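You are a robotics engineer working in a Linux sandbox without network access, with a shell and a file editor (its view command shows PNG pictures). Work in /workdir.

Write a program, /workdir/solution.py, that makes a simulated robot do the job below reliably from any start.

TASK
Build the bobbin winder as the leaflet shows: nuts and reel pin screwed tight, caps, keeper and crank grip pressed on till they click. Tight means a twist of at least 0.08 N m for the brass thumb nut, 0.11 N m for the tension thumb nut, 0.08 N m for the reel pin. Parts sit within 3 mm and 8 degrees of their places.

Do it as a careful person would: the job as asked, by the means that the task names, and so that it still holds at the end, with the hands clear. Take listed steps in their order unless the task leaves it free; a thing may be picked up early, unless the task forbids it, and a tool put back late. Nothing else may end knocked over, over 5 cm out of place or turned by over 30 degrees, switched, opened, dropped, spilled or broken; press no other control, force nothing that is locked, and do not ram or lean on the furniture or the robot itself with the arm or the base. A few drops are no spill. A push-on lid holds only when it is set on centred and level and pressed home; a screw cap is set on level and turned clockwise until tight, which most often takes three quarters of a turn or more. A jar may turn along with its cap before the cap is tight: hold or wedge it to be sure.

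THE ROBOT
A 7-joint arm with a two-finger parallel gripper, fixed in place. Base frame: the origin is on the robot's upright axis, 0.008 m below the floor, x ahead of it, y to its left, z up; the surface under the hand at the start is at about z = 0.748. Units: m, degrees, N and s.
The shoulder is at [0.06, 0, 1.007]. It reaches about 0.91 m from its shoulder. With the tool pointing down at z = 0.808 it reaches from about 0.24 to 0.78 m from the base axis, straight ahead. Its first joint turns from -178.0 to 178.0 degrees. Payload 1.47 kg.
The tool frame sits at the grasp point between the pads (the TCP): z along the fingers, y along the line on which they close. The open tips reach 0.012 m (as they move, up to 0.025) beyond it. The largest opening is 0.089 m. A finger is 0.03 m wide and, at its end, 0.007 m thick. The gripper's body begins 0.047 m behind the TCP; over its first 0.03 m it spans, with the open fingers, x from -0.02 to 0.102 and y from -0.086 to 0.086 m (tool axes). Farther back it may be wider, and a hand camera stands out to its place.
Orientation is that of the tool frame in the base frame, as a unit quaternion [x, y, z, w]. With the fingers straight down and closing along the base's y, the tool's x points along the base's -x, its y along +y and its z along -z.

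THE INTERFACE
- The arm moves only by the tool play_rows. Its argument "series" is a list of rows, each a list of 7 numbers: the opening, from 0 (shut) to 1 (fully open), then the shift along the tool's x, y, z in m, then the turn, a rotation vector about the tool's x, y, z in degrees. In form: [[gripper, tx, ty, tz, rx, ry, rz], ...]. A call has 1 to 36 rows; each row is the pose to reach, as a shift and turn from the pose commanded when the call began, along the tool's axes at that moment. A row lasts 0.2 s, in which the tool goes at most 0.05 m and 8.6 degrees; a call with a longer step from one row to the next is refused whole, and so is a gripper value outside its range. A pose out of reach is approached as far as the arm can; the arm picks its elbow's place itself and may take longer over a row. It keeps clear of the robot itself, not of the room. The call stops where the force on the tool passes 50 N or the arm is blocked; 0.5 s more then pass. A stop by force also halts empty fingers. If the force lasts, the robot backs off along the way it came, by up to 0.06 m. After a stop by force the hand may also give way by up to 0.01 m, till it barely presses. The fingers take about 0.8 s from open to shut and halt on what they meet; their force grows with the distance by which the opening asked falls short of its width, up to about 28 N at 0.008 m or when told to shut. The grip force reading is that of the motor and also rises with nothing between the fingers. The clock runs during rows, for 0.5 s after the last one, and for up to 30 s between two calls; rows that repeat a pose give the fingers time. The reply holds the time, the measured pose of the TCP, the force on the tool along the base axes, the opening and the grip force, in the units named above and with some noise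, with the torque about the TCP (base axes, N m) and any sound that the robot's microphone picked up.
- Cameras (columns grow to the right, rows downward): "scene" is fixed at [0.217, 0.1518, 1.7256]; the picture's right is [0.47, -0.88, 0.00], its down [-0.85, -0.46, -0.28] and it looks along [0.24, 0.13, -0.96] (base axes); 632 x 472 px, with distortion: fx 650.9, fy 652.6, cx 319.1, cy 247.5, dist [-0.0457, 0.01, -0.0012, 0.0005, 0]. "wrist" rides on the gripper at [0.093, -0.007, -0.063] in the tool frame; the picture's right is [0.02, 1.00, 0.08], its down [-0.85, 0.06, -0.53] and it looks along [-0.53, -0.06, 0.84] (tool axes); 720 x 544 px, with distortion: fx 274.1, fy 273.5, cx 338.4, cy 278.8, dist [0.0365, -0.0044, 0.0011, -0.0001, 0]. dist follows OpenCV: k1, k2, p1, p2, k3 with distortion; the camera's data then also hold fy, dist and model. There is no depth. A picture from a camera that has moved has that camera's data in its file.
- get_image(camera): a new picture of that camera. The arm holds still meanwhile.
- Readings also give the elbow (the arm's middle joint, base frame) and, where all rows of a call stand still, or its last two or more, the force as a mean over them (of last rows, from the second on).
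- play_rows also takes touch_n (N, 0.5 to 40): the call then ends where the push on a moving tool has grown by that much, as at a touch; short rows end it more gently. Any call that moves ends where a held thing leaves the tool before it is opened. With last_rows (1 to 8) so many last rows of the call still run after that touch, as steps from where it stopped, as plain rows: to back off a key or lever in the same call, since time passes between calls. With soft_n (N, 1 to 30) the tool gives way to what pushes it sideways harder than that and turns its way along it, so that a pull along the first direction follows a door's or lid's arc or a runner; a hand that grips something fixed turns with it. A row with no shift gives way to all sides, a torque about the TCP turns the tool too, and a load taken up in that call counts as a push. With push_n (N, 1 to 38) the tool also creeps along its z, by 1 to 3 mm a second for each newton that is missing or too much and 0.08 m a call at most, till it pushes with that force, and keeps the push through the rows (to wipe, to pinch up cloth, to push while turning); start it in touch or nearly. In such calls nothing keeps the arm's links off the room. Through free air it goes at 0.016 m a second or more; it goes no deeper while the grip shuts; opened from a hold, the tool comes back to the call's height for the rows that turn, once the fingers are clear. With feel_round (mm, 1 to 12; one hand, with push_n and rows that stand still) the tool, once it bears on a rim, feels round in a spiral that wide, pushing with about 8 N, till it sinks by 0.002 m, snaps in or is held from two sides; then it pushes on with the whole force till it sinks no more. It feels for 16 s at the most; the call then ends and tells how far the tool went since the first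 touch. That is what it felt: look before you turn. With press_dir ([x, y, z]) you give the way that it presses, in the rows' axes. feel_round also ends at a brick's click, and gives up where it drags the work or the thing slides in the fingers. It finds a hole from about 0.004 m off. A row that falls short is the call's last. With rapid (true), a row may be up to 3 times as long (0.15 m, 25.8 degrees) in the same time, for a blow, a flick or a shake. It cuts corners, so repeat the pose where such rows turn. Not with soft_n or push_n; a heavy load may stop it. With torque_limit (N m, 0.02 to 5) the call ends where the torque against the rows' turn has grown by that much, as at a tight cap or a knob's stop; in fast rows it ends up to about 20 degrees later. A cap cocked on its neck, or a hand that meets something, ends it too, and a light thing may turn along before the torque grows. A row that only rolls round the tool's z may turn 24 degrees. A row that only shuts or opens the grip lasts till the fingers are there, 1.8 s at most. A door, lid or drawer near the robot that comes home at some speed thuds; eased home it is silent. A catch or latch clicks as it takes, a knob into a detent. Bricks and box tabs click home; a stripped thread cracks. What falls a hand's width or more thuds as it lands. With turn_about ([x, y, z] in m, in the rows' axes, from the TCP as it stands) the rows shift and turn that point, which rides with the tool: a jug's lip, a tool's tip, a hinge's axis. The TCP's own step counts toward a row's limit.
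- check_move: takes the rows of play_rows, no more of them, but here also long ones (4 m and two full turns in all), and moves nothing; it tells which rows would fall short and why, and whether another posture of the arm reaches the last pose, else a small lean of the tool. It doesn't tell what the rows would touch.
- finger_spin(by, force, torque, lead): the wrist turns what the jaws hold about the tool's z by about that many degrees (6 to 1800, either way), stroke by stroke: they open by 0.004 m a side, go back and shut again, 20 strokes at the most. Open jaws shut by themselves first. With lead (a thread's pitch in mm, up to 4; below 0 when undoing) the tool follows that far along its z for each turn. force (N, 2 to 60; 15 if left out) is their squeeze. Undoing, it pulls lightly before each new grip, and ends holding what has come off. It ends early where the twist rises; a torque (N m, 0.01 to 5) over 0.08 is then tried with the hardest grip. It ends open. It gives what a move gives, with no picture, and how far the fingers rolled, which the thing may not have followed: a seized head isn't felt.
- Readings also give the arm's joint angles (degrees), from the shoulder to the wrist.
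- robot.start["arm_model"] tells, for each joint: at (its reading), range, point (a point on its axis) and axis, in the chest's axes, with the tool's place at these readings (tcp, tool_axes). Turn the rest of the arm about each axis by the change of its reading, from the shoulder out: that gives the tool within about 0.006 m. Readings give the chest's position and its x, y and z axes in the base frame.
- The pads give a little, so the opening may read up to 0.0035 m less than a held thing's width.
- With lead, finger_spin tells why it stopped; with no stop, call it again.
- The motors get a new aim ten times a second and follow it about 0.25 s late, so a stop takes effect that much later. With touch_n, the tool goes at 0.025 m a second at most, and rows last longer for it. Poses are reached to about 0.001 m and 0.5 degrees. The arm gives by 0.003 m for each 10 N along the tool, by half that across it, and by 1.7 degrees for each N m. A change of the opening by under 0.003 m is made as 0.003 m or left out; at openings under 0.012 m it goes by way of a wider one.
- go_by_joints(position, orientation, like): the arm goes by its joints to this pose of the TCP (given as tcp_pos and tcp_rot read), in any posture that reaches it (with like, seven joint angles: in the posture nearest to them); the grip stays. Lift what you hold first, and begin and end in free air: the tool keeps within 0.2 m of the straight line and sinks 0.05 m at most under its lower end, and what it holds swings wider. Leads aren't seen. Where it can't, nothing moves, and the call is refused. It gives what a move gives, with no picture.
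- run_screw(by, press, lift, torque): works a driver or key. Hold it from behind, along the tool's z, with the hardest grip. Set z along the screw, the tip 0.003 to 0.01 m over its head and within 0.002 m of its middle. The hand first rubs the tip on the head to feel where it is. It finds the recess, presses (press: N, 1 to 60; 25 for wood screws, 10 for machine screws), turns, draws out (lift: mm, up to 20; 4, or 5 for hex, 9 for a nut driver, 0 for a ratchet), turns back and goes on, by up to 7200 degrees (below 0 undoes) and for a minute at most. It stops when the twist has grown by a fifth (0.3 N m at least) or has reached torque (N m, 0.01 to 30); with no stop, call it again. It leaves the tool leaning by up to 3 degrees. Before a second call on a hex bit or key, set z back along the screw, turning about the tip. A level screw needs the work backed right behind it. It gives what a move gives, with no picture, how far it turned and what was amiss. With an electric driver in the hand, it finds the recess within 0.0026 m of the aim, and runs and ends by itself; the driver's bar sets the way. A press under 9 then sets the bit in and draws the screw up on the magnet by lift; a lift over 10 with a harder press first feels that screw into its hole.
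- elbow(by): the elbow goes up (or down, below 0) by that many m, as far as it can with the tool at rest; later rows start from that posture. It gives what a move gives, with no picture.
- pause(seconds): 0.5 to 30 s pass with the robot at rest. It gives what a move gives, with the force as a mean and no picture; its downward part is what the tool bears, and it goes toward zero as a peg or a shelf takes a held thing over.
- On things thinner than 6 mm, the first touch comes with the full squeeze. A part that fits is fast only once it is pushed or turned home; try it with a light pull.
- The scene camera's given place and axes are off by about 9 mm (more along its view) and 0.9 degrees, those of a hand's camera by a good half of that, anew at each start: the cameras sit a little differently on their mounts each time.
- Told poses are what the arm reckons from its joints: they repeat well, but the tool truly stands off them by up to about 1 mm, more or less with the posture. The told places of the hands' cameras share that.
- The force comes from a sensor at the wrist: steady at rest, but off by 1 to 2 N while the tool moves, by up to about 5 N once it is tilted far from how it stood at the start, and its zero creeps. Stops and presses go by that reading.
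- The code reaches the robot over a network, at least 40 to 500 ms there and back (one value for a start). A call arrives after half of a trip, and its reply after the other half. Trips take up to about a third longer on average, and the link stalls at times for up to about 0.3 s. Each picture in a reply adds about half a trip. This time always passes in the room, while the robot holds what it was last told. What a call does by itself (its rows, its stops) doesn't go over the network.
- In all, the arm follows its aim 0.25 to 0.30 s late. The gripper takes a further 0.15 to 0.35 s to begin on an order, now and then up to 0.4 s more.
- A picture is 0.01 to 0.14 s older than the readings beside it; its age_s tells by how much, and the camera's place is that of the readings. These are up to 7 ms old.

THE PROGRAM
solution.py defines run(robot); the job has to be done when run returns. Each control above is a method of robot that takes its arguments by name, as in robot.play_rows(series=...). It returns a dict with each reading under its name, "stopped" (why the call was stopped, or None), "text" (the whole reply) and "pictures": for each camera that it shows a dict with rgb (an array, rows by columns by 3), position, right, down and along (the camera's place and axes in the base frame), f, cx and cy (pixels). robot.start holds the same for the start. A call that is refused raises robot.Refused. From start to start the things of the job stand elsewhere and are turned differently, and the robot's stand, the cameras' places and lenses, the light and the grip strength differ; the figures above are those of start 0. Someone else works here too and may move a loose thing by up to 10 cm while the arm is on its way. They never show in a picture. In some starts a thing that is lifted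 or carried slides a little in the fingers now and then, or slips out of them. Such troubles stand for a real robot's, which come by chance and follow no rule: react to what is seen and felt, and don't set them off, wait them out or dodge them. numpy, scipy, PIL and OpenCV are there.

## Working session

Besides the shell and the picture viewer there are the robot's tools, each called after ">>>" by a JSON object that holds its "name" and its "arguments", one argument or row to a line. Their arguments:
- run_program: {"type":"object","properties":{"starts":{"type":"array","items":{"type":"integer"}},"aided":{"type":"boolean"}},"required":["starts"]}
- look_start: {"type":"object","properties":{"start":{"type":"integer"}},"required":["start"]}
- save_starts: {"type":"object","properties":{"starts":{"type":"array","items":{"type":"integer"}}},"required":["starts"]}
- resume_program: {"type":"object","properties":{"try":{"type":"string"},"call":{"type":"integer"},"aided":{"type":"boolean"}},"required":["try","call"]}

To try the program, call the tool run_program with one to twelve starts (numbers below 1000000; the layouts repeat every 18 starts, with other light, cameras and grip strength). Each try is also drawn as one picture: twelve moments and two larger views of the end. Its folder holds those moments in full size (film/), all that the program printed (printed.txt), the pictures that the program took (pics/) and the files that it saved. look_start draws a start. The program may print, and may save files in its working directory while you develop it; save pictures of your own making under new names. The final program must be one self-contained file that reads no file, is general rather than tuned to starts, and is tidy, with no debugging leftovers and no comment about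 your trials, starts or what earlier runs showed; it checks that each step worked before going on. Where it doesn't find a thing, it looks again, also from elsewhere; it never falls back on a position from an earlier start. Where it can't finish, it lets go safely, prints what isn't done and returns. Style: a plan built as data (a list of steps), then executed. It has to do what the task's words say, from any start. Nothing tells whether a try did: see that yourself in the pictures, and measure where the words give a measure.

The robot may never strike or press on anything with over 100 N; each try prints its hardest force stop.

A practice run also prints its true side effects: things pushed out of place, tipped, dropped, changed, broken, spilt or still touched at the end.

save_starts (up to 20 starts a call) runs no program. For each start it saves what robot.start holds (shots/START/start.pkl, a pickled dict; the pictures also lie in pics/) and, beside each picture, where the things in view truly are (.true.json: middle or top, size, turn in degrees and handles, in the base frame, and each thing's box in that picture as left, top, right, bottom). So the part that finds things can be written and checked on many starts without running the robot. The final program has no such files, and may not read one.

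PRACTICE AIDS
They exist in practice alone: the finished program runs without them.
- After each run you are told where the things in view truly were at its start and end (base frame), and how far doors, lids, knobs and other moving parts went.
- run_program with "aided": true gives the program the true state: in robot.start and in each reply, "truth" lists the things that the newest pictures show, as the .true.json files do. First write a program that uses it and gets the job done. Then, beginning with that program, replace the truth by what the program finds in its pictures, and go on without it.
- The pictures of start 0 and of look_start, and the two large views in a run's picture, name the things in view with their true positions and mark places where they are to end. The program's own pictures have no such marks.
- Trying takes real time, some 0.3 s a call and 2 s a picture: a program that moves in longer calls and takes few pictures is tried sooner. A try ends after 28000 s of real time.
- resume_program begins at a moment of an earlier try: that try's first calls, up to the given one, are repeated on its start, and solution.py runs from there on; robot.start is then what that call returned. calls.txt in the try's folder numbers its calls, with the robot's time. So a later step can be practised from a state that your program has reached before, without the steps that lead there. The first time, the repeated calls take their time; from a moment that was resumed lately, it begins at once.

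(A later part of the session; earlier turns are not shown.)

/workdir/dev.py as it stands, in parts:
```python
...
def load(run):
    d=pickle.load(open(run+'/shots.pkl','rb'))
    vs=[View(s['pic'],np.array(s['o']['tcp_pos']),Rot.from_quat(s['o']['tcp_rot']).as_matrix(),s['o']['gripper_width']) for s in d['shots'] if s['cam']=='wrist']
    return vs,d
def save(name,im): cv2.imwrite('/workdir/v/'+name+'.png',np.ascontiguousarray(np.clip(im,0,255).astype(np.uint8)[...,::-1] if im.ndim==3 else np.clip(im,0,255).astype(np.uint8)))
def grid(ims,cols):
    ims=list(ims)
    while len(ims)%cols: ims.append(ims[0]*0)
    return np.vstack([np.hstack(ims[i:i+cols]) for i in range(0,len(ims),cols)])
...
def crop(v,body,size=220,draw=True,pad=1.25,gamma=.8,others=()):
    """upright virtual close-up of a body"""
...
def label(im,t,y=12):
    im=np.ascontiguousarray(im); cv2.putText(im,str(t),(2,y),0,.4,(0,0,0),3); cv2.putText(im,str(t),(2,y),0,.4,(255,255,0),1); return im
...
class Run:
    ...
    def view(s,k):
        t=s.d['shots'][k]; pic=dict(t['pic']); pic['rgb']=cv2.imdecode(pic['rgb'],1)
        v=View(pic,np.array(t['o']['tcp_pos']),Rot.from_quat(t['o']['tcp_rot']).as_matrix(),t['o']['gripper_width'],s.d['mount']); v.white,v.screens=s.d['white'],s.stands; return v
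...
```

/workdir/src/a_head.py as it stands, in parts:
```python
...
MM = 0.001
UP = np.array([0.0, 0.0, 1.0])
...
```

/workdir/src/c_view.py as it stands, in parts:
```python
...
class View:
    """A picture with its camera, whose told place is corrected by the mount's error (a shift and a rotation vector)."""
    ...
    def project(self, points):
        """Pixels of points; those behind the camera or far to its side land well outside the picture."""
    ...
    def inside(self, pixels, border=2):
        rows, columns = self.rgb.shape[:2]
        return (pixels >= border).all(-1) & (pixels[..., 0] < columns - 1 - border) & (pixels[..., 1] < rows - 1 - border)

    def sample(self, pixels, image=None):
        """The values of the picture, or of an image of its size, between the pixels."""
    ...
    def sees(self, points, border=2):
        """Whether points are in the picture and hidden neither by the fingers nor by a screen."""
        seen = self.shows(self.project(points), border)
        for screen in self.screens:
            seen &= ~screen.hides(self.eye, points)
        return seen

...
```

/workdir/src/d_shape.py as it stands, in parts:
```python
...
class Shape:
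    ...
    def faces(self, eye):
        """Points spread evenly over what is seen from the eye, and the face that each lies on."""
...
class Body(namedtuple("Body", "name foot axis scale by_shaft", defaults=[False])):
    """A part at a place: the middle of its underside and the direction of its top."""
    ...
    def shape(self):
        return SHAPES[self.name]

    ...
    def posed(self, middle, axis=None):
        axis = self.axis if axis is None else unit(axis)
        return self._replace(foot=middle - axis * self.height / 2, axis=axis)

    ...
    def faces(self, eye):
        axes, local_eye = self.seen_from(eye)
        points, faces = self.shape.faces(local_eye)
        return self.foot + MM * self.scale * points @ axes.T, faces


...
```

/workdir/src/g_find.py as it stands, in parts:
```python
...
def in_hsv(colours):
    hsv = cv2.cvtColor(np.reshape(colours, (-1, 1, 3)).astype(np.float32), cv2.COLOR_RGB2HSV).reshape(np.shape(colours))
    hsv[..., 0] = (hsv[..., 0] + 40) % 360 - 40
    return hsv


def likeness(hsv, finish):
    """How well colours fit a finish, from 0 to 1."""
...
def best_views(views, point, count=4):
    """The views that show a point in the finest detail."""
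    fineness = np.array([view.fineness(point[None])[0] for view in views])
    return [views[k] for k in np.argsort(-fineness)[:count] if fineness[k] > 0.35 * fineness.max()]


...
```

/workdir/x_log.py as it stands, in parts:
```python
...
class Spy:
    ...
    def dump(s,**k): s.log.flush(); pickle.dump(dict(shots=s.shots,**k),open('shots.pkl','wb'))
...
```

>>> {"name": "run_program", "arguments": {
  "starts": [3006,3007,3008,3009,3010,3011,3012,3013,3014,3015]
}}

```text
start 3006: the program ran to its end; ended at 1619 s after 708 calls; force stops 0; side effects: none; picture: runs/027_start3006/film.png
truly, at the start (base frame, m): winder base middle [0.467, 0.29, 0.774], turned -34.0 degrees; spacer collar middle [0.394, 0.24, 0.752], turned -127.0 degrees; spacer collar middle [0.491, 0.424, 0.752], turned 7.0 degrees; spacer collar middle [0.485, 0.377, 0.752], turned 163.0 degrees; hand wheel middle [0.348, 0.512, 0.767], turned -33.0 degrees; idler wheel middle [0.379, 0.446, 0.761], turned -25.0 degrees; spindle pulley middle [0.325, 0.232, 0.764], turned 177.0 degrees; bobbin middle [0.322, 0.308, 0.754], turned -35.0 degrees; tension disc middle [0.524, 0.107, 0.763], turned 135.0 degrees; tension disc middle [0.572, 0.056, 0.763], turned -34.0 degrees; tension spring middle [0.46, 0.144, 0.754], turned 15.0 degrees; felt washer middle [0.661, 0.137, 0.763], turned -36.0 degrees; thread reel middle [0.564, 0.326, 0.772], turned -66.0 degrees; brass thumb nut middle [0.444, 0.605, 0.753], turned -54.0 degrees; crank grip middle [0.614, 0.28, 0.755], turned 136.0 degrees; idler cap middle [0.261, 0.319, 0.76], turned 96.0 degrees
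truly, at the end (base frame, m): winder base middle [0.467, 0.29, 0.774], turned -34.0 degrees; spacer collar middle [0.475, 0.285, 0.766], turned 154.0 degrees; hand wheel middle [0.407, 0.331, 0.784], turned -35.0 degrees; idler wheel middle [0.451, 0.301, 0.778], turned -29.0 degrees; spindle pulley middle [0.475, 0.285, 0.787], turned 154.0 degrees; bobbin middle [0.475, 0.285, 0.789], turned -100.0 degrees; tension disc middle [0.498, 0.247, 0.772], turned 11.0 degrees; tension disc middle [0.498, 0.247, 0.775], turned -10.0 degrees; tension spring middle [0.498, 0.246, 0.783], turned 33.0 degrees; thread reel middle [0.55, 0.254, 0.809], turned -60.0 degrees; brass thumb nut middle [0.407, 0.331, 0.797], turned 26.0 degrees; crank grip middle [0.427, 0.317, 0.794], turned -28.0 degrees; idler cap middle [0.451, 0.301, 0.792], turned -2.0 degrees; bobbin keeper middle [0.475, 0.285, 0.802], turned 103.0 degrees; tension thumb nut middle [0.498, 0.247, 0.795], turned -150.0 degrees; reel cap middle [0.55, 0.254, 0.84], turned -13.0 degrees
brass thumb nut: tight at 0.28 N m
tension disc: the arm stopped short (stopped in row 9: the held thing left the tool; the commanded pose is now the measured one)
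tension thumb nut: tight at 0.22 N m
reel pin: tight at 0.17 N m
The bobbin winder is built.

start 3007: the program ran to its end; ended at 1514 s after 708 calls; force stops 0; side effects: none; picture: runs/027_start3007/film.png
truly, at the start (base frame, m): winder base middle [0.498, 0.259, 0.765], turned -140.0 degrees; spacer collar middle [0.252, 0.285, 0.743], turned -22.0 degrees; spacer collar middle [0.362, 0.294, 0.743], turned 131.0 degrees; spacer collar middle [0.484, 0.121, 0.743], turned 52.0 degrees; hand wheel middle [0.434, 0.396, 0.758], turned -81.0 degrees; idler wheel middle [0.275, 0.414, 0.752], turned 160.0 degrees; spindle pulley middle [0.351, 0.247, 0.755], turned -135.0 degrees; bobbin middle [0.595, 0.231, 0.745], turned -96.0 degrees; tension disc middle [0.582, 0.117, 0.754], turned 140.0 degrees; tension disc middle [0.632, 0.068, 0.754], turned 147.0 degrees; tension spring middle [0.626, 0.34, 0.745], turned -24.0 degrees; felt washer middle [0.715, 0.153, 0.754], turned -27.0 degrees; thread reel middle [0.653, 0.294, 0.763], turned 38.0 degrees; brass thumb nut middle [0.541, 0.427, 0.745], turned -110.0 degrees; crank grip middle [0.416, 0.441, 0.752], turned 48.0 degrees; idler cap middle [0.493, 0.596, 0.745], turned 120.0 degrees
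truly, at the end (base frame, m): winder base middle [0.498, 0.258, 0.765], turned -140.0 degrees; spacer collar middle [0.491, 0.253, 0.757], turned -41.0 degrees; hand wheel middle [0.553, 0.304, 0.775], turned -137.0 degrees; idler wheel middle [0.513, 0.271, 0.769], turned -118.0 degrees; spindle pulley middle [0.491, 0.253, 0.778], turned -135.0 degrees; bobbin middle [0.491, 0.253, 0.779], turned 174.0 degrees; tension disc middle [0.448, 0.242, 0.763], turned 146.0 degrees; tension disc middle [0.448, 0.241, 0.766], turned 168.0 degrees; tension spring middle [0.448, 0.242, 0.774], turned 64.0 degrees; felt washer middle [0.44, 0.19, 0.774], turned 103.0 degrees; thread reel middle [0.44, 0.19, 0.8], turned 97.0 degrees; brass thumb nut middle [0.553, 0.304, 0.788], turned 34.0 degrees; crank grip middle [0.535, 0.288, 0.785], turned -54.0 degrees; idler cap middle [0.513, 0.271, 0.782], turned 2.0 degrees; bobbin keeper middle [0.491, 0.253, 0.792], turned 49.0 degrees; tension thumb nut middle [0.448, 0.241, 0.785], turned 62.0 degrees
spacer collar: the spacer collar is no longer where it was
spacer collar: the arm stopped short (stopped in row 11: the held thing left the tool; the commanded pose is now the measured one)
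brass thumb nut: tight at 0.31 N m
tension thumb nut: tight at 0.22 N m
reel pin: tight at 0.18 N m
The bobbin winder is built.

start 3008: the program ran to its end; ended at 1630 s after 682 calls; force stops 0; side effects: none; picture: runs/027_start3008/film.png
truly, at the start (base frame, m): winder base middle [0.396, -0.285, 0.761], turned -95.0 degrees; spacer collar middle [0.313, -0.179, 0.74], turned 142.0 degrees; spacer collar middle [0.336, -0.145, 0.74], turned 101.0 degrees; spacer collar middle [0.26, -0.004, 0.743], turned -35.0 degrees; hand wheel middle [0.506, -0.029, 0.755], turned 101.0 degrees; idler wheel middle [0.49, -0.22, 0.743], turned -19.0 degrees; spindle pulley middle [0.317, -0.24, 0.751], turned 95.0 degrees; bobbin middle [0.269, -0.3, 0.742], turned 24.0 degrees; tension disc middle [0.288, -0.462, 0.75], turned -112.0 degrees; tension disc middle [0.286, -0.529, 0.75], turned -88.0 degrees; tension spring middle [0.304, -0.367, 0.742], turned 66.0 degrees; felt washer middle [0.399, -0.532, 0.75], turned 69.0 degrees; thread reel middle [0.229, -0.347, 0.759], turned 69.0 degrees; brass thumb nut middle [0.477, -0.38, 0.741], turned -114.0 degrees; crank grip middle [0.237, -0.244, 0.743], turned -87.0 degrees; idler cap middle [0.221, -0.025, 0.742], turned -54.0 degrees
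truly, at the end (base frame, m): winder base middle [0.396, -0.286, 0.761], turned -95.0 degrees; spacer collar middle [0.395, -0.294, 0.753], turned -147.0 degrees; hand wheel middle [0.402, -0.217, 0.77], turned -90.0 degrees; idler wheel middle [0.398, -0.267, 0.764], turned -174.0 degrees; spindle pulley middle [0.396, -0.294, 0.773], turned 92.0 degrees; bobbin middle [0.396, -0.294, 0.775], turned 90.0 degrees; tension disc middle [0.375, -0.331, 0.759], turned -95.0 degrees; tension disc middle [0.375, -0.331, 0.762], turned -75.0 degrees; tension spring middle [0.375, -0.331, 0.769], turned 67.0 degrees; thread reel middle [0.405, -0.372, 0.794], turned 84.0 degrees; brass thumb nut middle [0.402, -0.217, 0.783], turned 130.0 degrees; crank grip middle [0.402, -0.24, 0.78], turned 132.0 degrees; idler cap middle [0.398, -0.267, 0.777], turned -108.0 degrees; bobbin keeper middle [0.396, -0.294, 0.787], turned -171.0 degrees; tension thumb nut middle [0.375, -0.331, 0.78], turned -88.0 degrees; reel cap middle [0.405, -0.371, 0.824], turned -76.0 degrees
brass thumb nut: tight at 0.26 N m
tension thumb nut: tight at 0.27 N m
reel pin: tight at 0.16 N m
The bobbin winder is built.

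start 3009: the program ran to its end; ended at 1669 s after 693 calls; force stops 0; side effects: none; picture: runs/027_start3009/film.png
truly, at the start (base frame, m): winder base middle [0.552, 0.218, 0.762], turned -42.0 degrees; spacer collar middle [0.45, 0.123, 0.74], turned 72.0 degrees; spacer collar middle [0.626, 0.313, 0.74], turned -136.0 degrees; spacer collar middle [0.328, 0.282, 0.746], turned 148.0 degrees; hand wheel middle [0.406, 0.433, 0.755], turned -83.0 degrees; idler wheel middle [0.286, 0.255, 0.749], turned -73.0 degrees; spindle pulley middle [0.391, 0.19, 0.753], turned -11.0 degrees; bobbin middle [0.452, 0.19, 0.742], turned 3.0 degrees; tension disc middle [0.62, 0.05, 0.751], turned -37.0 degrees; tension disc middle [0.67, 0.001, 0.751], turned 125.0 degrees; tension spring middle [0.713, -0.047, 0.743], turned -49.0 degrees; felt washer middle [0.752, 0.087, 0.752], turned -56.0 degrees; thread reel middle [0.684, 0.241, 0.76], turned 146.0 degrees; brass thumb nut middle [0.574, 0.329, 0.742], turned 72.0 degrees; crank grip middle [0.498, 0.101, 0.744], turned 11.0 degrees; idler cap middle [0.444, 0.345, 0.748], turned 3.0 degrees
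truly, at the end (base frame, m): winder base middle [0.552, 0.218, 0.762], turned -42.0 degrees; spacer collar middle [0.558, 0.212, 0.755], turned 104.0 degrees; hand wheel middle [0.498, 0.266, 0.772], turned -41.0 degrees; idler wheel middle [0.537, 0.231, 0.766], turned -116.0 degrees; spindle pulley middle [0.558, 0.212, 0.775], turned -25.0 degrees; bobbin middle [0.559, 0.212, 0.777], turned 39.0 degrees; tension disc middle [0.576, 0.171, 0.76], turned -39.0 degrees; tension disc middle [0.576, 0.171, 0.763], turned 145.0 degrees; tension spring middle [0.576, 0.17, 0.771], turned -27.0 degrees; thread reel middle [0.628, 0.17, 0.797], turned 133.0 degrees; brass thumb nut middle [0.498, 0.265, 0.786], turned -174.0 degrees; crank grip middle [0.516, 0.25, 0.782], turned -144.0 degrees; idler cap middle [0.537, 0.231, 0.78], turned 20.0 degrees; bobbin keeper middle [0.558, 0.212, 0.79], turned -54.0 degrees; tension thumb nut middle [0.576, 0.171, 0.783], turned -169.0 degrees; reel cap middle [0.628, 0.171, 0.828], turned 142.0 degrees
hand wheel: the crank pin was not seen
brass thumb nut: tight at 0.17 N m
tension thumb nut: tight at 0.21 N m
reel pin: tight at 0.16 N m
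The bobbin winder is built.

start 3010: the program ran to its end; ended at 1646 s after 761 calls; force stops 0; side effects: none; picture: runs/027_start3010/film.png
truly, at the start (base frame, m): winder base middle [0.448, 0.26, 0.765], turned 53.0 degrees; spacer collar middle [0.258, 0.378, 0.75], turned -43.0 degrees; spacer collar middle [0.44, 0.613, 0.744], turned 143.0 degrees; spacer collar middle [0.219, 0.359, 0.744], turned 90.0 degrees; hand wheel middle [0.47, 0.669, 0.753], turned 141.0 degrees; idler wheel middle [0.526, 0.403, 0.747], turned -170.0 degrees; spindle pulley middle [0.192, 0.435, 0.756], turned 54.0 degrees; bobbin middle [0.375, 0.435, 0.752], turned 138.0 degrees; tension disc middle [0.565, 0.125, 0.754], turned 126.0 degrees; tension disc middle [0.608, 0.075, 0.754], turned 143.0 degrees; tension spring middle [0.329, 0.325, 0.746], turned -46.0 degrees; felt washer middle [0.693, 0.147, 0.755], turned -56.0 degrees; thread reel middle [0.588, 0.361, 0.763], turned 156.0 degrees; brass thumb nut middle [0.487, 0.448, 0.746], turned 105.0 degrees; crank grip middle [0.239, 0.323, 0.747], turned -132.0 degrees; idler cap middle [0.648, 0.3, 0.746], turned -147.0 degrees
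truly, at the end (base frame, m): winder base middle [0.447, 0.258, 0.765], turned 52.0 degrees; spacer collar middle [0.452, 0.264, 0.757], turned 44.0 degrees; hand wheel middle [0.406, 0.205, 0.774], turned 54.0 degrees; idler wheel middle [0.436, 0.243, 0.768], turned -47.0 degrees; spindle pulley middle [0.453, 0.264, 0.777], turned -24.0 degrees; bobbin middle [0.453, 0.264, 0.778], turned -160.0 degrees; tension disc middle [0.489, 0.283, 0.763], turned 157.0 degrees; tension disc middle [0.489, 0.283, 0.766], turned 176.0 degrees; tension spring middle [0.489, 0.284, 0.773], turned -45.0 degrees; thread reel middle [0.485, 0.332, 0.798], turned 98.0 degrees; brass thumb nut middle [0.406, 0.204, 0.787], turned 113.0 degrees; crank grip middle [0.419, 0.223, 0.784], turned -124.0 degrees; idler cap middle [0.436, 0.243, 0.781], turned 146.0 degrees; bobbin keeper middle [0.453, 0.264, 0.791], turned -117.0 degrees; tension thumb nut middle [0.489, 0.284, 0.784], turned 117.0 degrees; reel cap middle [0.486, 0.333, 0.826], turned -24.0 degrees
hand wheel: the arm stopped short (stopped in row 12: the held thing left the tool; the commanded pose is now the measured one)
hand wheel: the hand wheel slipped from the fingers
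brass thumb nut: tight at 0.16 N m
tension thumb nut: tight at 0.21 N m
reel pin: tight at 0.17 N m
reel cap: the reel cap did not go onto its post
The bobbin winder is built.

start 3011: the program ran to its end; ended at 1589 s after 676 calls; force stops 1, the hardest at 50 N; side effects: none; picture: runs/027_start3011/film.png
truly, at the start (base frame, m): winder base middle [0.473, 0.189, 0.76], turned -51.0 degrees; spacer collar middle [0.314, 0.302, 0.746], turned 46.0 degrees; spacer collar middle [0.379, 0.158, 0.74], turned -134.0 degrees; spacer collar middle [0.261, 0.272, 0.746], turned -64.0 degrees; hand wheel middle [0.318, 0.402, 0.754], turned -71.0 degrees; idler wheel middle [0.494, 0.287, 0.743], turned -139.0 degrees; spindle pulley middle [0.336, 0.27, 0.757], turned 127.0 degrees; bobbin middle [0.58, -0.097, 0.747], turned -149.0 degrees; tension disc middle [0.571, 0.007, 0.75], turned -59.0 degrees; tension disc middle [0.611, -0.043, 0.75], turned -38.0 degrees; tension spring middle [0.744, 0.051, 0.748], turned 72.0 degrees; felt washer middle [0.695, 0.028, 0.75], turned 142.0 degrees; thread reel middle [0.584, 0.187, 0.758], turned 117.0 degrees; brass thumb nut middle [0.411, 0.408, 0.747], turned 108.0 degrees; crank grip middle [0.398, 0.463, 0.749], turned 111.0 degrees; idler cap middle [0.372, 0.103, 0.742], turned 103.0 degrees
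truly, at the end (base frame, m): winder base middle [0.472, 0.187, 0.76], turned -52.0 degrees; spacer collar middle [0.477, 0.181, 0.753], turned -73.0 degrees; hand wheel middle [0.432, 0.239, 0.769], turned -53.0 degrees; idler wheel middle [0.461, 0.201, 0.763], turned 169.0 degrees; spindle pulley middle [0.477, 0.181, 0.772], turned 124.0 degrees; bobbin middle [0.477, 0.181, 0.773], turned -80.0 degrees; tension disc middle [0.487, 0.142, 0.758], turned -21.0 degrees; tension disc middle [0.487, 0.142, 0.761], turned -21.0 degrees; tension spring middle [0.486, 0.14, 0.768], turned 94.0 degrees; thread reel middle [0.533, 0.134, 0.792], turned 116.0 degrees; brass thumb nut middle [0.432, 0.239, 0.781], turned -141.0 degrees; crank grip middle [0.445, 0.222, 0.779], turned 116.0 degrees; idler cap middle [0.461, 0.202, 0.776], turned 113.0 degrees; bobbin keeper middle [0.477, 0.181, 0.785], turned 142.0 degrees; tension thumb nut middle [0.487, 0.142, 0.779], turned 111.0 degrees; reel cap middle [0.534, 0.133, 0.82], turned 35.0 degrees
brass thumb nut: the arm stopped short (stopped in row 7: the held thing left the tool; the commanded pose is now the measured one)
brass thumb nut: tight at 0.23 N m
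tension thumb nut: tight at 0.24 N m
reel pin: tight at 0.18 N m
The bobbin winder is built.

start 3012: the program ran to its end; ended at 1384 s after 657 calls; force stops 0; side effects: none; picture: runs/027_start3012/film.png
truly, at the start (base frame, m): winder base middle [0.494, 0.296, 0.757], turned -47.0 degrees; spacer collar middle [0.595, 0.086, 0.742], turned 142.0 degrees; spacer collar middle [0.497, 0.441, 0.735], turned 12.0 degrees; spacer collar middle [0.274, 0.252, 0.741], turned 17.0 degrees; hand wheel middle [0.35, 0.487, 0.751], turned 143.0 degrees; idler wheel middle [0.358, 0.275, 0.738], turned -45.0 degrees; spindle pulley middle [0.494, 0.135, 0.748], turned 32.0 degrees; bobbin middle [0.804, 0.242, 0.737], turned 53.0 degrees; tension disc middle [0.571, 0.108, 0.746], turned -35.0 degrees; tension disc middle [0.628, 0.068, 0.746], turned 154.0 degrees; tension spring middle [0.236, 0.338, 0.743], turned -52.0 degrees; felt washer middle [0.694, 0.167, 0.747], turned -26.0 degrees; thread reel middle [0.429, 0.223, 0.755], turned 133.0 degrees; brass thumb nut middle [0.59, 0.325, 0.737], turned -14.0 degrees; crank grip middle [0.404, 0.597, 0.738], turned -139.0 degrees; idler cap middle [0.303, 0.424, 0.743], turned -121.0 degrees
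truly, at the end (base frame, m): winder base middle [0.495, 0.296, 0.757], turned -47.0 degrees; spacer collar middle [0.501, 0.289, 0.75], turned 136.0 degrees; hand wheel middle [0.445, 0.348, 0.767], turned -49.0 degrees; idler wheel middle [0.481, 0.31, 0.761], turned -21.0 degrees; spindle pulley middle [0.501, 0.289, 0.77], turned 46.0 degrees; bobbin middle [0.501, 0.29, 0.772], turned 14.0 degrees; tension disc middle [0.515, 0.247, 0.755], turned -23.0 degrees; tension disc middle [0.515, 0.248, 0.758], turned 178.0 degrees; tension spring middle [0.515, 0.247, 0.766], turned -87.0 degrees; thread reel middle [0.566, 0.243, 0.792], turned 126.0 degrees; brass thumb nut middle [0.445, 0.348, 0.781], turned 36.0 degrees; crank grip middle [0.461, 0.33, 0.777], turned -65.0 degrees; idler cap middle [0.481, 0.31, 0.775], turned -155.0 degrees; bobbin keeper middle [0.501, 0.289, 0.785], turned 69.0 degrees; tension thumb nut middle [0.515, 0.247, 0.778], turned -148.0 degrees; reel cap middle [0.567, 0.243, 0.823], turned -128.0 degrees
brass thumb nut: tight at 0.16 N m
tension thumb nut: tight at 0.22 N m
reel pin: tight at 0.16 N m
The bobbin winder is built.

start 3013: the program ran to its end; ended at 1471 s after 682 calls; force stops 0; side effects: none; picture: runs/027_start3013/film.png
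truly, at the start (base frame, m): winder base middle [0.48, 0.21, 0.773], turned -81.0 degrees; spacer collar middle [0.396, 0.109, 0.751], turned 54.0 degrees; spacer collar middle [0.373, 0.323, 0.751], turned -52.0 degrees; spacer collar middle [0.391, 0.257, 0.751], turned 44.0 degrees; hand wheel middle [0.463, 0.436, 0.767], turned 45.0 degrees; idler wheel middle [0.347, 0.385, 0.76], turned 80.0 degrees; spindle pulley middle [0.273, 0.147, 0.764], turned -79.0 degrees; bobbin middle [0.357, 0.185, 0.753], turned 43.0 degrees; tension disc middle [0.38, 0.033, 0.762], turned 102.0 degrees; tension disc middle [0.381, -0.038, 0.762], turned -71.0 degrees; tension spring middle [0.333, 0.098, 0.753], turned 176.0 degrees; felt washer middle [0.501, -0.035, 0.763], turned 117.0 degrees; thread reel middle [0.672, -0.025, 0.771], turned -70.0 degrees; brass thumb nut middle [0.44, 0.38, 0.759], turned 161.0 degrees; crank grip middle [0.304, 0.233, 0.754], turned 94.0 degrees; idler cap middle [0.307, 0.153, 0.753], turned 100.0 degrees
truly, at the end (base frame, m): winder base middle [0.48, 0.21, 0.773], turned -81.0 degrees; hand wheel middle [0.469, 0.281, 0.783], turned -83.0 degrees; idler wheel middle [0.477, 0.229, 0.777], turned 20.0 degrees; spindle pulley middle [0.481, 0.201, 0.786], turned -13.0 degrees; bobbin middle [0.482, 0.201, 0.788], turned 1.0 degrees; tension disc middle [0.47, 0.157, 0.771], turned 120.0 degrees; tension disc middle [0.47, 0.158, 0.774], turned -40.0 degrees; tension spring middle [0.469, 0.158, 0.782], turned 171.0 degrees; thread reel middle [0.511, 0.124, 0.809], turned -29.0 degrees; brass thumb nut middle [0.469, 0.282, 0.797], turned -110.0 degrees; crank grip middle [0.472, 0.258, 0.794], turned -5.0 degrees; idler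 cap middle [0.477, 0.229, 0.791], turned 119.0 degrees; bobbin keeper middle [0.481, 0.201, 0.801], turned 97.0 degrees; tension thumb nut middle [0.469, 0.158, 0.794], turned -122.0 degrees; reel cap middle [0.51, 0.124, 0.84], turned 105.0 degrees; winder parts board middle [0.445, -0.001, 0.756], turned -89.0 degrees
brass thumb nut: tight at 0.20 N m
tension thumb nut: tight at 0.25 N m
reel pin: tight at 0.19 N m
The bobbin winder is built.

start 3014: the program ran to its end; ended at 1538 s after 547 calls; force stops 0; side effects: none; picture: runs/027_start3014/film.png
truly, at the start (base frame, m): winder base middle [0.417, -0.174, 0.771], turned 163.0 degrees; spacer collar middle [0.237, -0.091, 0.749], turned -9.0 degrees; spacer collar middle [0.241, -0.13, 0.749], turned 93.0 degrees; spacer collar middle [0.334, 0.045, 0.755], turned 4.0 degrees; hand wheel middle [0.518, 0.05, 0.764], turned 57.0 degrees; idler wheel middle [0.49, -0.278, 0.752], turned 129.0 degrees; spindle pulley middle [0.386, 0.018, 0.767], turned -25.0 degrees; bobbin middle [0.252, -0.461, 0.751], turned 150.0 degrees; tension disc middle [0.359, -0.38, 0.76], turned 89.0 degrees; tension disc middle [0.363, -0.45, 0.76], turned 77.0 degrees; tension spring middle [0.252, -0.32, 0.751], turned 66.0 degrees; felt washer middle [0.482, -0.443, 0.76], turned -104.0 degrees; thread reel middle [0.294, -0.29, 0.769], turned 2.0 degrees; brass thumb nut middle [0.257, -0.181, 0.75], turned 10.0 degrees; crank grip middle [0.362, -0.026, 0.758], turned -58.0 degrees; idler cap middle [0.455, 0.047, 0.757], turned 85.0 degrees
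truly, at the end (base frame, m): winder base middle [0.417, -0.174, 0.771], turned 163.0 degrees; spacer collar middle [0.408, -0.171, 0.763], turned -16.0 degrees; spacer collar middle [0.435, -0.18, 0.763], turned 5.0 degrees; hand wheel middle [0.485, -0.195, 0.787], turned 166.0 degrees; spindle pulley middle [0.409, -0.171, 0.784], turned -50.0 degrees; bobbin middle [0.252, -0.461, 0.751], turned 150.0 degrees; tension disc middle [0.359, -0.38, 0.76], turned 89.0 degrees; tension disc middle [0.363, -0.45, 0.76], turned 77.0 degrees; tension spring middle [0.252, -0.32, 0.751], turned 66.0 degrees; felt washer middle [0.482, -0.443, 0.76], turned -104.0 degrees; thread reel middle [0.294, -0.29, 0.769], turned 2.0 degrees; brass thumb nut middle [0.257, -0.181, 0.75], turned 10.0 degrees; crank grip middle [0.359, -0.028, 0.758], turned -149.0 degrees; bobbin keeper middle [0.329, -0.462, 0.758], turned -63.0 degrees; tension thumb nut middle [0.265, -0.361, 0.754], turned -145.0 degrees; reel pin middle [0.543, -0.369, 0.79], turned -87.0 degrees
spacer collar: the fingers met something on their way to the spacer collar
spacer collar: the fingers met something on their way to the spacer collar
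hand wheel: the hand wheel is not seen on its seat
hand wheel: the hand wheel is not seen on its seat
hand wheel: the hand wheel is not seen on its seat
hand wheel: the hand wheel is not seen on its seat
hand wheel: the hand wheel is not seen on its seat
hand wheel: the hand wheel is not seen on its seat
hand wheel: the hand wheel is not seen on its seat
hand wheel: the hand wheel is not seen on its seat
hand wheel: the hand wheel is not seen on its seat
hand wheel: the hand wheel is not seen on its seat
Stopped, since the hand wheel could not be fitted. Not fitted: hand wheel, idler wheel, brass thumb nut, idler cap, crank grip, bobbin, bobbin keeper, tension disc, tension disc, tension spring, tension thumb nut, reel pin, felt washer, thread reel, reel cap.

start 3015: the program ran to its end; ended at 1580 s after 669 calls; force stops 0; side effects: none; picture: runs/027_start3015/film.png
truly, at the start (base frame, m): winder base middle [0.45, 0.29, 0.769], turned -49.0 degrees; spacer collar middle [0.42, 0.092, 0.748], turned 120.0 degrees; spacer collar middle [0.302, 0.239, 0.748], turned -93.0 degrees; spacer collar middle [0.509, 0.355, 0.748], turned 154.0 degrees; hand wheel middle [0.322, 0.472, 0.762], turned -100.0 degrees; idler wheel middle [0.261, 0.396, 0.757], turned 99.0 degrees; spindle pulley middle [0.224, 0.469, 0.76], turned 63.0 degrees; bobbin middle [0.749, 0.196, 0.75], turned 68.0 degrees; tension disc middle [0.523, 0.066, 0.758], turned 129.0 degrees; tension disc middle [0.572, 0.027, 0.758], turned -22.0 degrees; tension spring middle [0.319, 0.203, 0.75], turned 142.0 degrees; felt washer middle [0.641, 0.112, 0.759], turned 152.0 degrees; thread reel middle [0.607, 0.152, 0.772], turned 120.0 degrees; brass thumb nut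 middle [0.13, 0.315, 0.755], turned -175.0 degrees; crank grip middle [0.221, 0.379, 0.757], turned -71.0 degrees; idler cap middle [0.227, 0.415, 0.756], turned 175.0 degrees
truly, at the end (base frame, m): winder base middle [0.449, 0.289, 0.769], turned -49.0 degrees; spacer collar middle [0.454, 0.283, 0.761], turned 153.0 degrees; hand wheel middle [0.406, 0.339, 0.777], turned -52.0 degrees; idler wheel middle [0.438, 0.303, 0.772], turned 41.0 degrees; spindle pulley middle [0.455, 0.283, 0.78], turned 54.0 degrees; bobbin middle [0.455, 0.283, 0.782], turned 141.0 degrees; tension disc middle [0.466, 0.244, 0.767], turned 175.0 degrees; tension disc middle [0.466, 0.244, 0.769], turned 8.0 degrees; tension spring middle [0.467, 0.243, 0.776], turned 148.0 degrees; thread reel middle [0.514, 0.237, 0.801], turned 132.0 degrees; brass thumb nut middle [0.406, 0.339, 0.79], turned -154.0 degrees; crank grip middle [0.42, 0.322, 0.787], turned -121.0 degrees; idler cap middle [0.437, 0.303, 0.784], turned -132.0 degrees; bobbin keeper middle [0.455, 0.283, 0.794], turned 164.0 degrees; tension thumb nut middle [0.466, 0.244, 0.787], turned 23.0 degrees; reel cap middle [0.513, 0.237, 0.829], turned -149.0 degrees
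brass thumb nut: tight at 0.22 N m
tension thumb nut: tight at 0.22 N m
reel pin: tight at 0.18 N m
The bobbin winder is built.
```

```bash
cd /workdir; ls runs/027_start3014 runs/027_start3014/pics | head -20; ls runs/027_start3014/pics | wc -l; ls runs/027_start3014/pics | tail -4; sed -n 1,5p runs/027_start3014/calls.txt; grep -v "play_rows$\|get_image$" runs/027_start3014/calls.txt | head; grep -v "play_rows$\|get_image$\|elbow$" runs/027_start3011/calls.txt | head -20
```

```text
runs/027_start3014:
calls.txt
film
film.png
pics
printed.txt
solution.py

runs/027_start3014/pics:
000_scene.json
000_scene.png
000_wrist.json
000_wrist.png
003_wrist.json
003_wrist.png
005_wrist.json
005_wrist.png
008_wrist.json
008_wrist.png
010_wrist.json
218
598_wrist.json
598_wrist.png
601_wrist.json
601_wrist.png
1 6.6 s go_by_joints
2 6.8 s get_image
3 9.7 s go_by_joints
4 9.8 s get_image
5 11.6 s go_by_joints
1 6.6 s go_by_joints
3 9.7 s go_by_joints
5 11.6 s go_by_joints
7 14.7 s go_by_joints
9 18.1 s go_by_joints
11 19.9 s go_by_joints
13 22.1 s go_by_joints
77 228.5 s elbow
94 258.5 s elbow
111 289.1 s elbow
1 7.0 s go_by_joints
3 11.1 s go_by_joints
5 14.4 s go_by_joints
7 17.7 s go_by_joints
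9 21.5 s go_by_joints
11 23.6 s go_by_joints
13 26.2 s go_by_joints
```

View /workdir/runs/027_start3014/film.png

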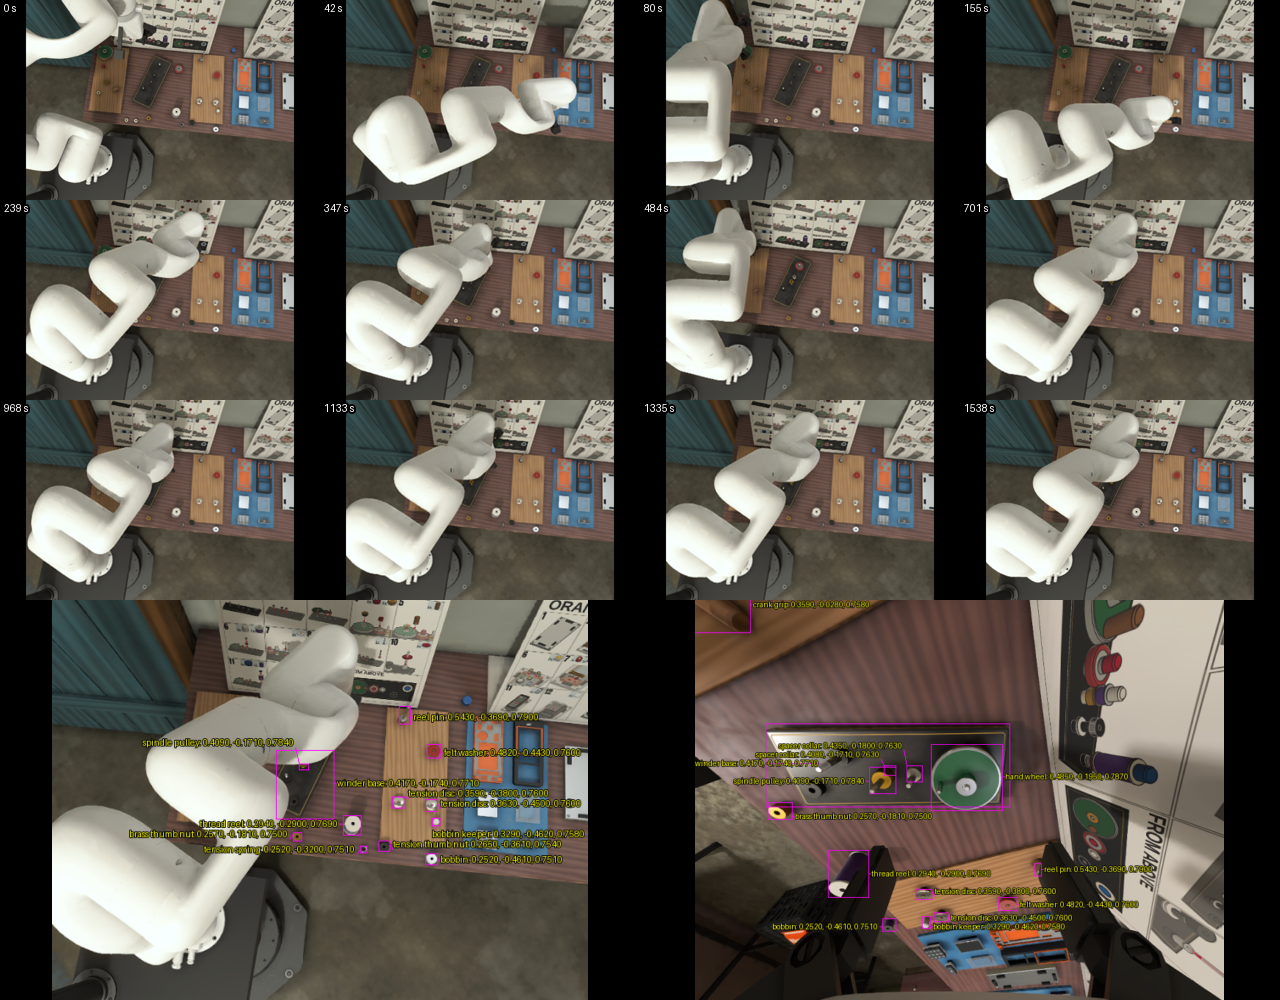

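```bash
cd /workdir && cat runs/027_start3014/pics/601_wrist.json | tr -d ' \n' | cut -c1-500; echo; cat > pl.py <<'E'
"""pl.py RUN x,y,z(mm) from to [max] -> crops of a place from a clean run's pics"""
from dev import *
run,c,a,b=sys.argv[1:5]; c=np.array(eval(c))*MM; ims=[]; B=Body('hand wheel',c,UP,1).posed(c)
for f in sorted(glob.glob(f'runs/{run}/pics/*_wrist.json'),key=lambda f:int(os.path.basename(f).split('_')[0])):
    n=int(os.path.basename(f).split('_')[0])
    if int(a)<=n<=int(b):
        p=json.load(open(f)); p['rgb']=cv2.imread(f[:-4]+'png')[...,::-1].copy()
        v=View(p,np.array([9,9,9.]),np.eye(3),.05)
        if v.inside(v.project(c[None]),20)[0] and np.linalg.norm(v.eye-c)<float(os.environ.get('D',.25)): ims.append(label(crop(v,B,260,False,float(os.environ.get('Z',1.2))),n))
m=int(sys.argv[5]) if len(sys.argv)>5 else 18; print(len(ims))
save('a',grid([ims[k] for k in sorted(set(np.linspace(0,len(ims)-1,m).round().astype(int)))],6))
E
python3 pl.py 027_start3014 485,-195,780 40 260 24
```

```text
{"position":[0.5051,-0.1204,0.8973],"right":[0.9525,-0.3042,-0.0159],"down":[-0.2582,-0.834,0.4877],"along":[-0.1616,-0.4604,-0.8729],"f":246.9,"cx":356.9,"cy":255.7,"fy":246.3,"dist":[0.0345,-0.0002,0.0007,-0.0013,0],"model":"radial","age_s":0.079}

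24
```

View /workdir/v/a.png

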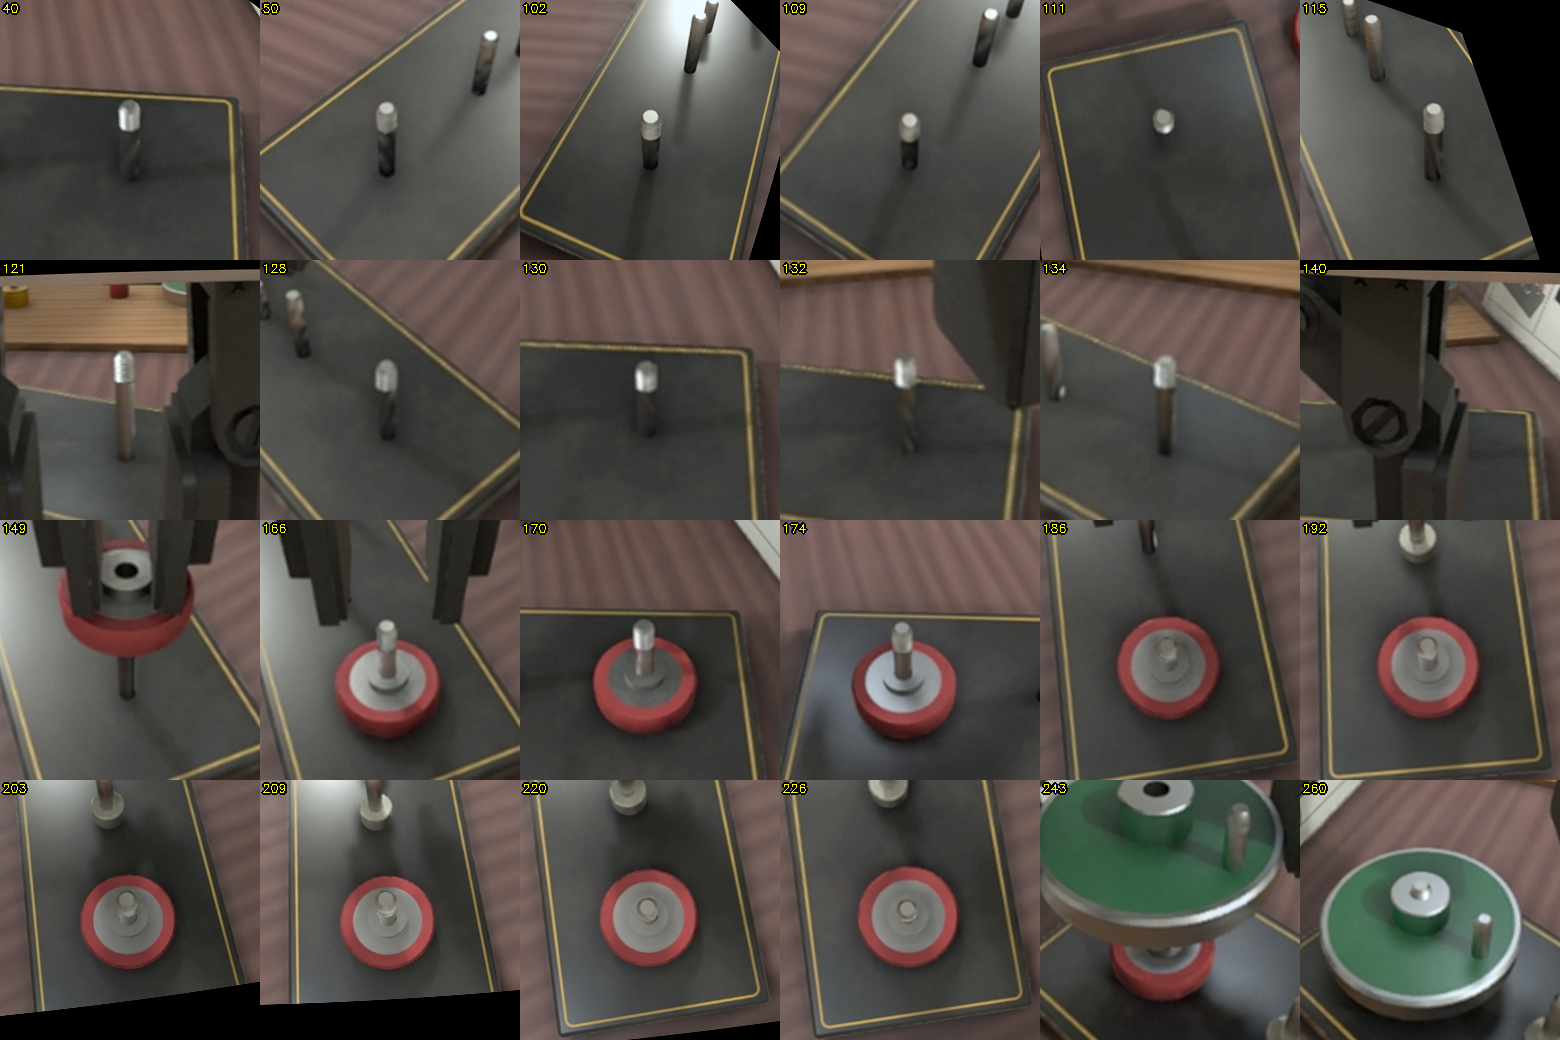

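```bash
cd /workdir; cat > t54.py <<'E'
from dev import *
import collections
out=collections.defaultdict(dict); seen=set()
for f in sorted(glob.glob('runs/02[1-6]_*/shots.pkl'))[::-1]:
    n,st=f[5:8],f.split('start')[1].split('/')[0]
    if st in seen: continue
    try: r=Run(int(n),st); S=r.d['states'][0]
    except Exception as e: continue
    seen.add(st)
    vs=[r.view(k) for k,s in enumerate(r.d['shots']) if s['n']<=S['n']][7:]
    for t in S['loose']:
        b=Body(*t); acc=collections.defaultdict(list)
        V=best_views(vs,b.middle)
        for v in V:
            p,fa=b.faces(v.eye); fi=np.array(b.shape.finishes)[fa]; ok=v.sees(p); hsv=in_hsv(v.sample(v.project(p))/v.white)
            for x in set(fi): acc[x].append(hsv[ok&(fi==x)])
        for x,a in acc.items():
            a=np.vstack(a)
            if len(a)>10 and x not in('bore','chrome'): out[b.name,x].setdefault(st,np.r_[np.median(a,0),likeness(a,x).mean()])
pickle.dump(dict(out),open('hues.pkl','wb'))
for k,d in sorted(out.items(),key=lambda kv:kv[0][::-1]):
    a=np.array(list(d.values())); P=lambda c,f:' '.join(f%x for x in np.percentile(a[:,c],[0,4,50,96,100]))
    print('%-17s %-10s'%k,len(a),'H',P(0,'%.0f'),'| S',P(1,'%.2f'),'| V',P(2,'%.2f'),'| fit',' '.join('%.2f'%x for x in np.percentile(a[:,3],[0,4,50])))
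E
timeout 570 python3 t54.py | sed 's/0\././g'
```

```text
tension thumb nut black      41 H 32 36 193 225 227 | S .05 .06 .09 .12 .13 | V .19 .21 .29 .39 .45 | fit .55 .62 .78
reel cap          blue       41 H 215 215 220 224 224 | S .53 .55 .61 .67 .67 | V .59 .65 .82 1.13 1.48 | fit .68 .77 .86
brass thumb nut   brass      41 H 35 36 41 44 45 | S .64 .67 .73 .83 .87 | V .51 .55 .68 .87 .91 | fit .50 .57 .75
spindle pulley    brass      41 H 36 37 40 44 45 | S .64 .67 .76 .84 .90 | V .44 .47 .60 .75 .86 | fit .55 .60 .79
hand wheel        green      41 H 147 148 154 162 163 | S .25 .27 .37 .43 .45 | V .33 .37 .51 .62 .64 | fit .59 .70 .91
idler wheel       orange     41 H 3 4 9 16 17 | S .55 .56 .65 .75 .77 | V .53 .55 .72 .90 .95 | fit .54 .55 .83
bobbin            purple     38 H 261 263 271 281 284 | S .12 .15 .27 .38 .40 | V .14 .18 .27 .43 .48 | fit .34 .47 .74
thread reel       purple     41 H 263 267 274 284 293 | S .14 .22 .35 .40 .41 | V .25 .26 .33 .49 .57 | fit .43 .48 .82
felt washer       red        41 H -10 -10 -3 6 6 | S .54 .56 .62 .68 .70 | V .61 .66 .87 1.00 1.05 | fit .75 .78 .90
idler cap         red        41 H -5 -3 6 11 12 | S .62 .65 .72 .85 .85 | V .46 .50 .68 .88 .90 | fit .42 .48 .78
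crank grip        solid wood 37 H 25 26 29 34 35 | S .43 .44 .52 .61 .64 | V .45 .47 .56 .74 .77 | fit .71 .78 .93
bobbin            steel      41 H 36 56 220 239 243 | S .03 .03 .04 .08 .11 | V .59 .67 .88 1.23 1.36 | fit .90 .90 .95
hand wheel        steel      41 H 89 128 172 205 215 | S .02 .03 .06 .08 .09 | V .52 .55 .74 1.02 1.05 | fit .80 .85 .93
idler wheel       steel      41 H 49 129 211 236 241 | S .02 .03 .04 .07 .08 | V .56 .62 .79 1.14 1.22 | fit .89 .90 .95
reel pin          steel      41 H 26 34 52 228 234 | S .02 .03 .04 .07 .08 | V .53 .56 .69 .92 1.15 | fit .72 .83 .90
spindle pulley    steel      41 H 24 25 35 64 205 | S .04 .05 .10 .20 .20 | V .47 .50 .59 .79 .84 | fit .53 .55 .71
tension disc      steel      41 H 36 45 95 213 224 | S .02 .02 .05 .07 .08 | V .72 .76 .90 1.09 1.17 | fit .85 .91 .95
tension spring    steel      41 H 17 21 35 121 244 | S .04 .05 .07 .12 .14 | V .44 .46 .56 .75 .87 | fit .69 .70 .84
bobbin keeper     white      41 H 19 29 42 226 229 | S .02 .02 .04 .07 .09 | V .76 .78 .99 1.28 1.42 | fit .68 .69 .81
spacer collar     white      41 H 36 38 46 61 65 | S .02 .04 .08 .13 .15 | V .67 .68 .96 1.19 1.21 | fit .61 .62 .75
thread reel       white      41 H 27 31 55 221 235 | S .01 .01 .02 .06 .07 | V .86 .94 1.19 1.52 1.61 | fit .75 .85 .93
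crank grip        wood       37 H 25 27 30 34 35 | S .42 .44 .52 .59 .64 | V .45 .51 .63 .83 .87 | fit .69 .83 .92
pin holder        wood       24 H 29 29 34 36 36 | S .43 .43 .49 .56 .59 | V .52 .56 .74 .88 .97 | fit .63 .71 .86
```

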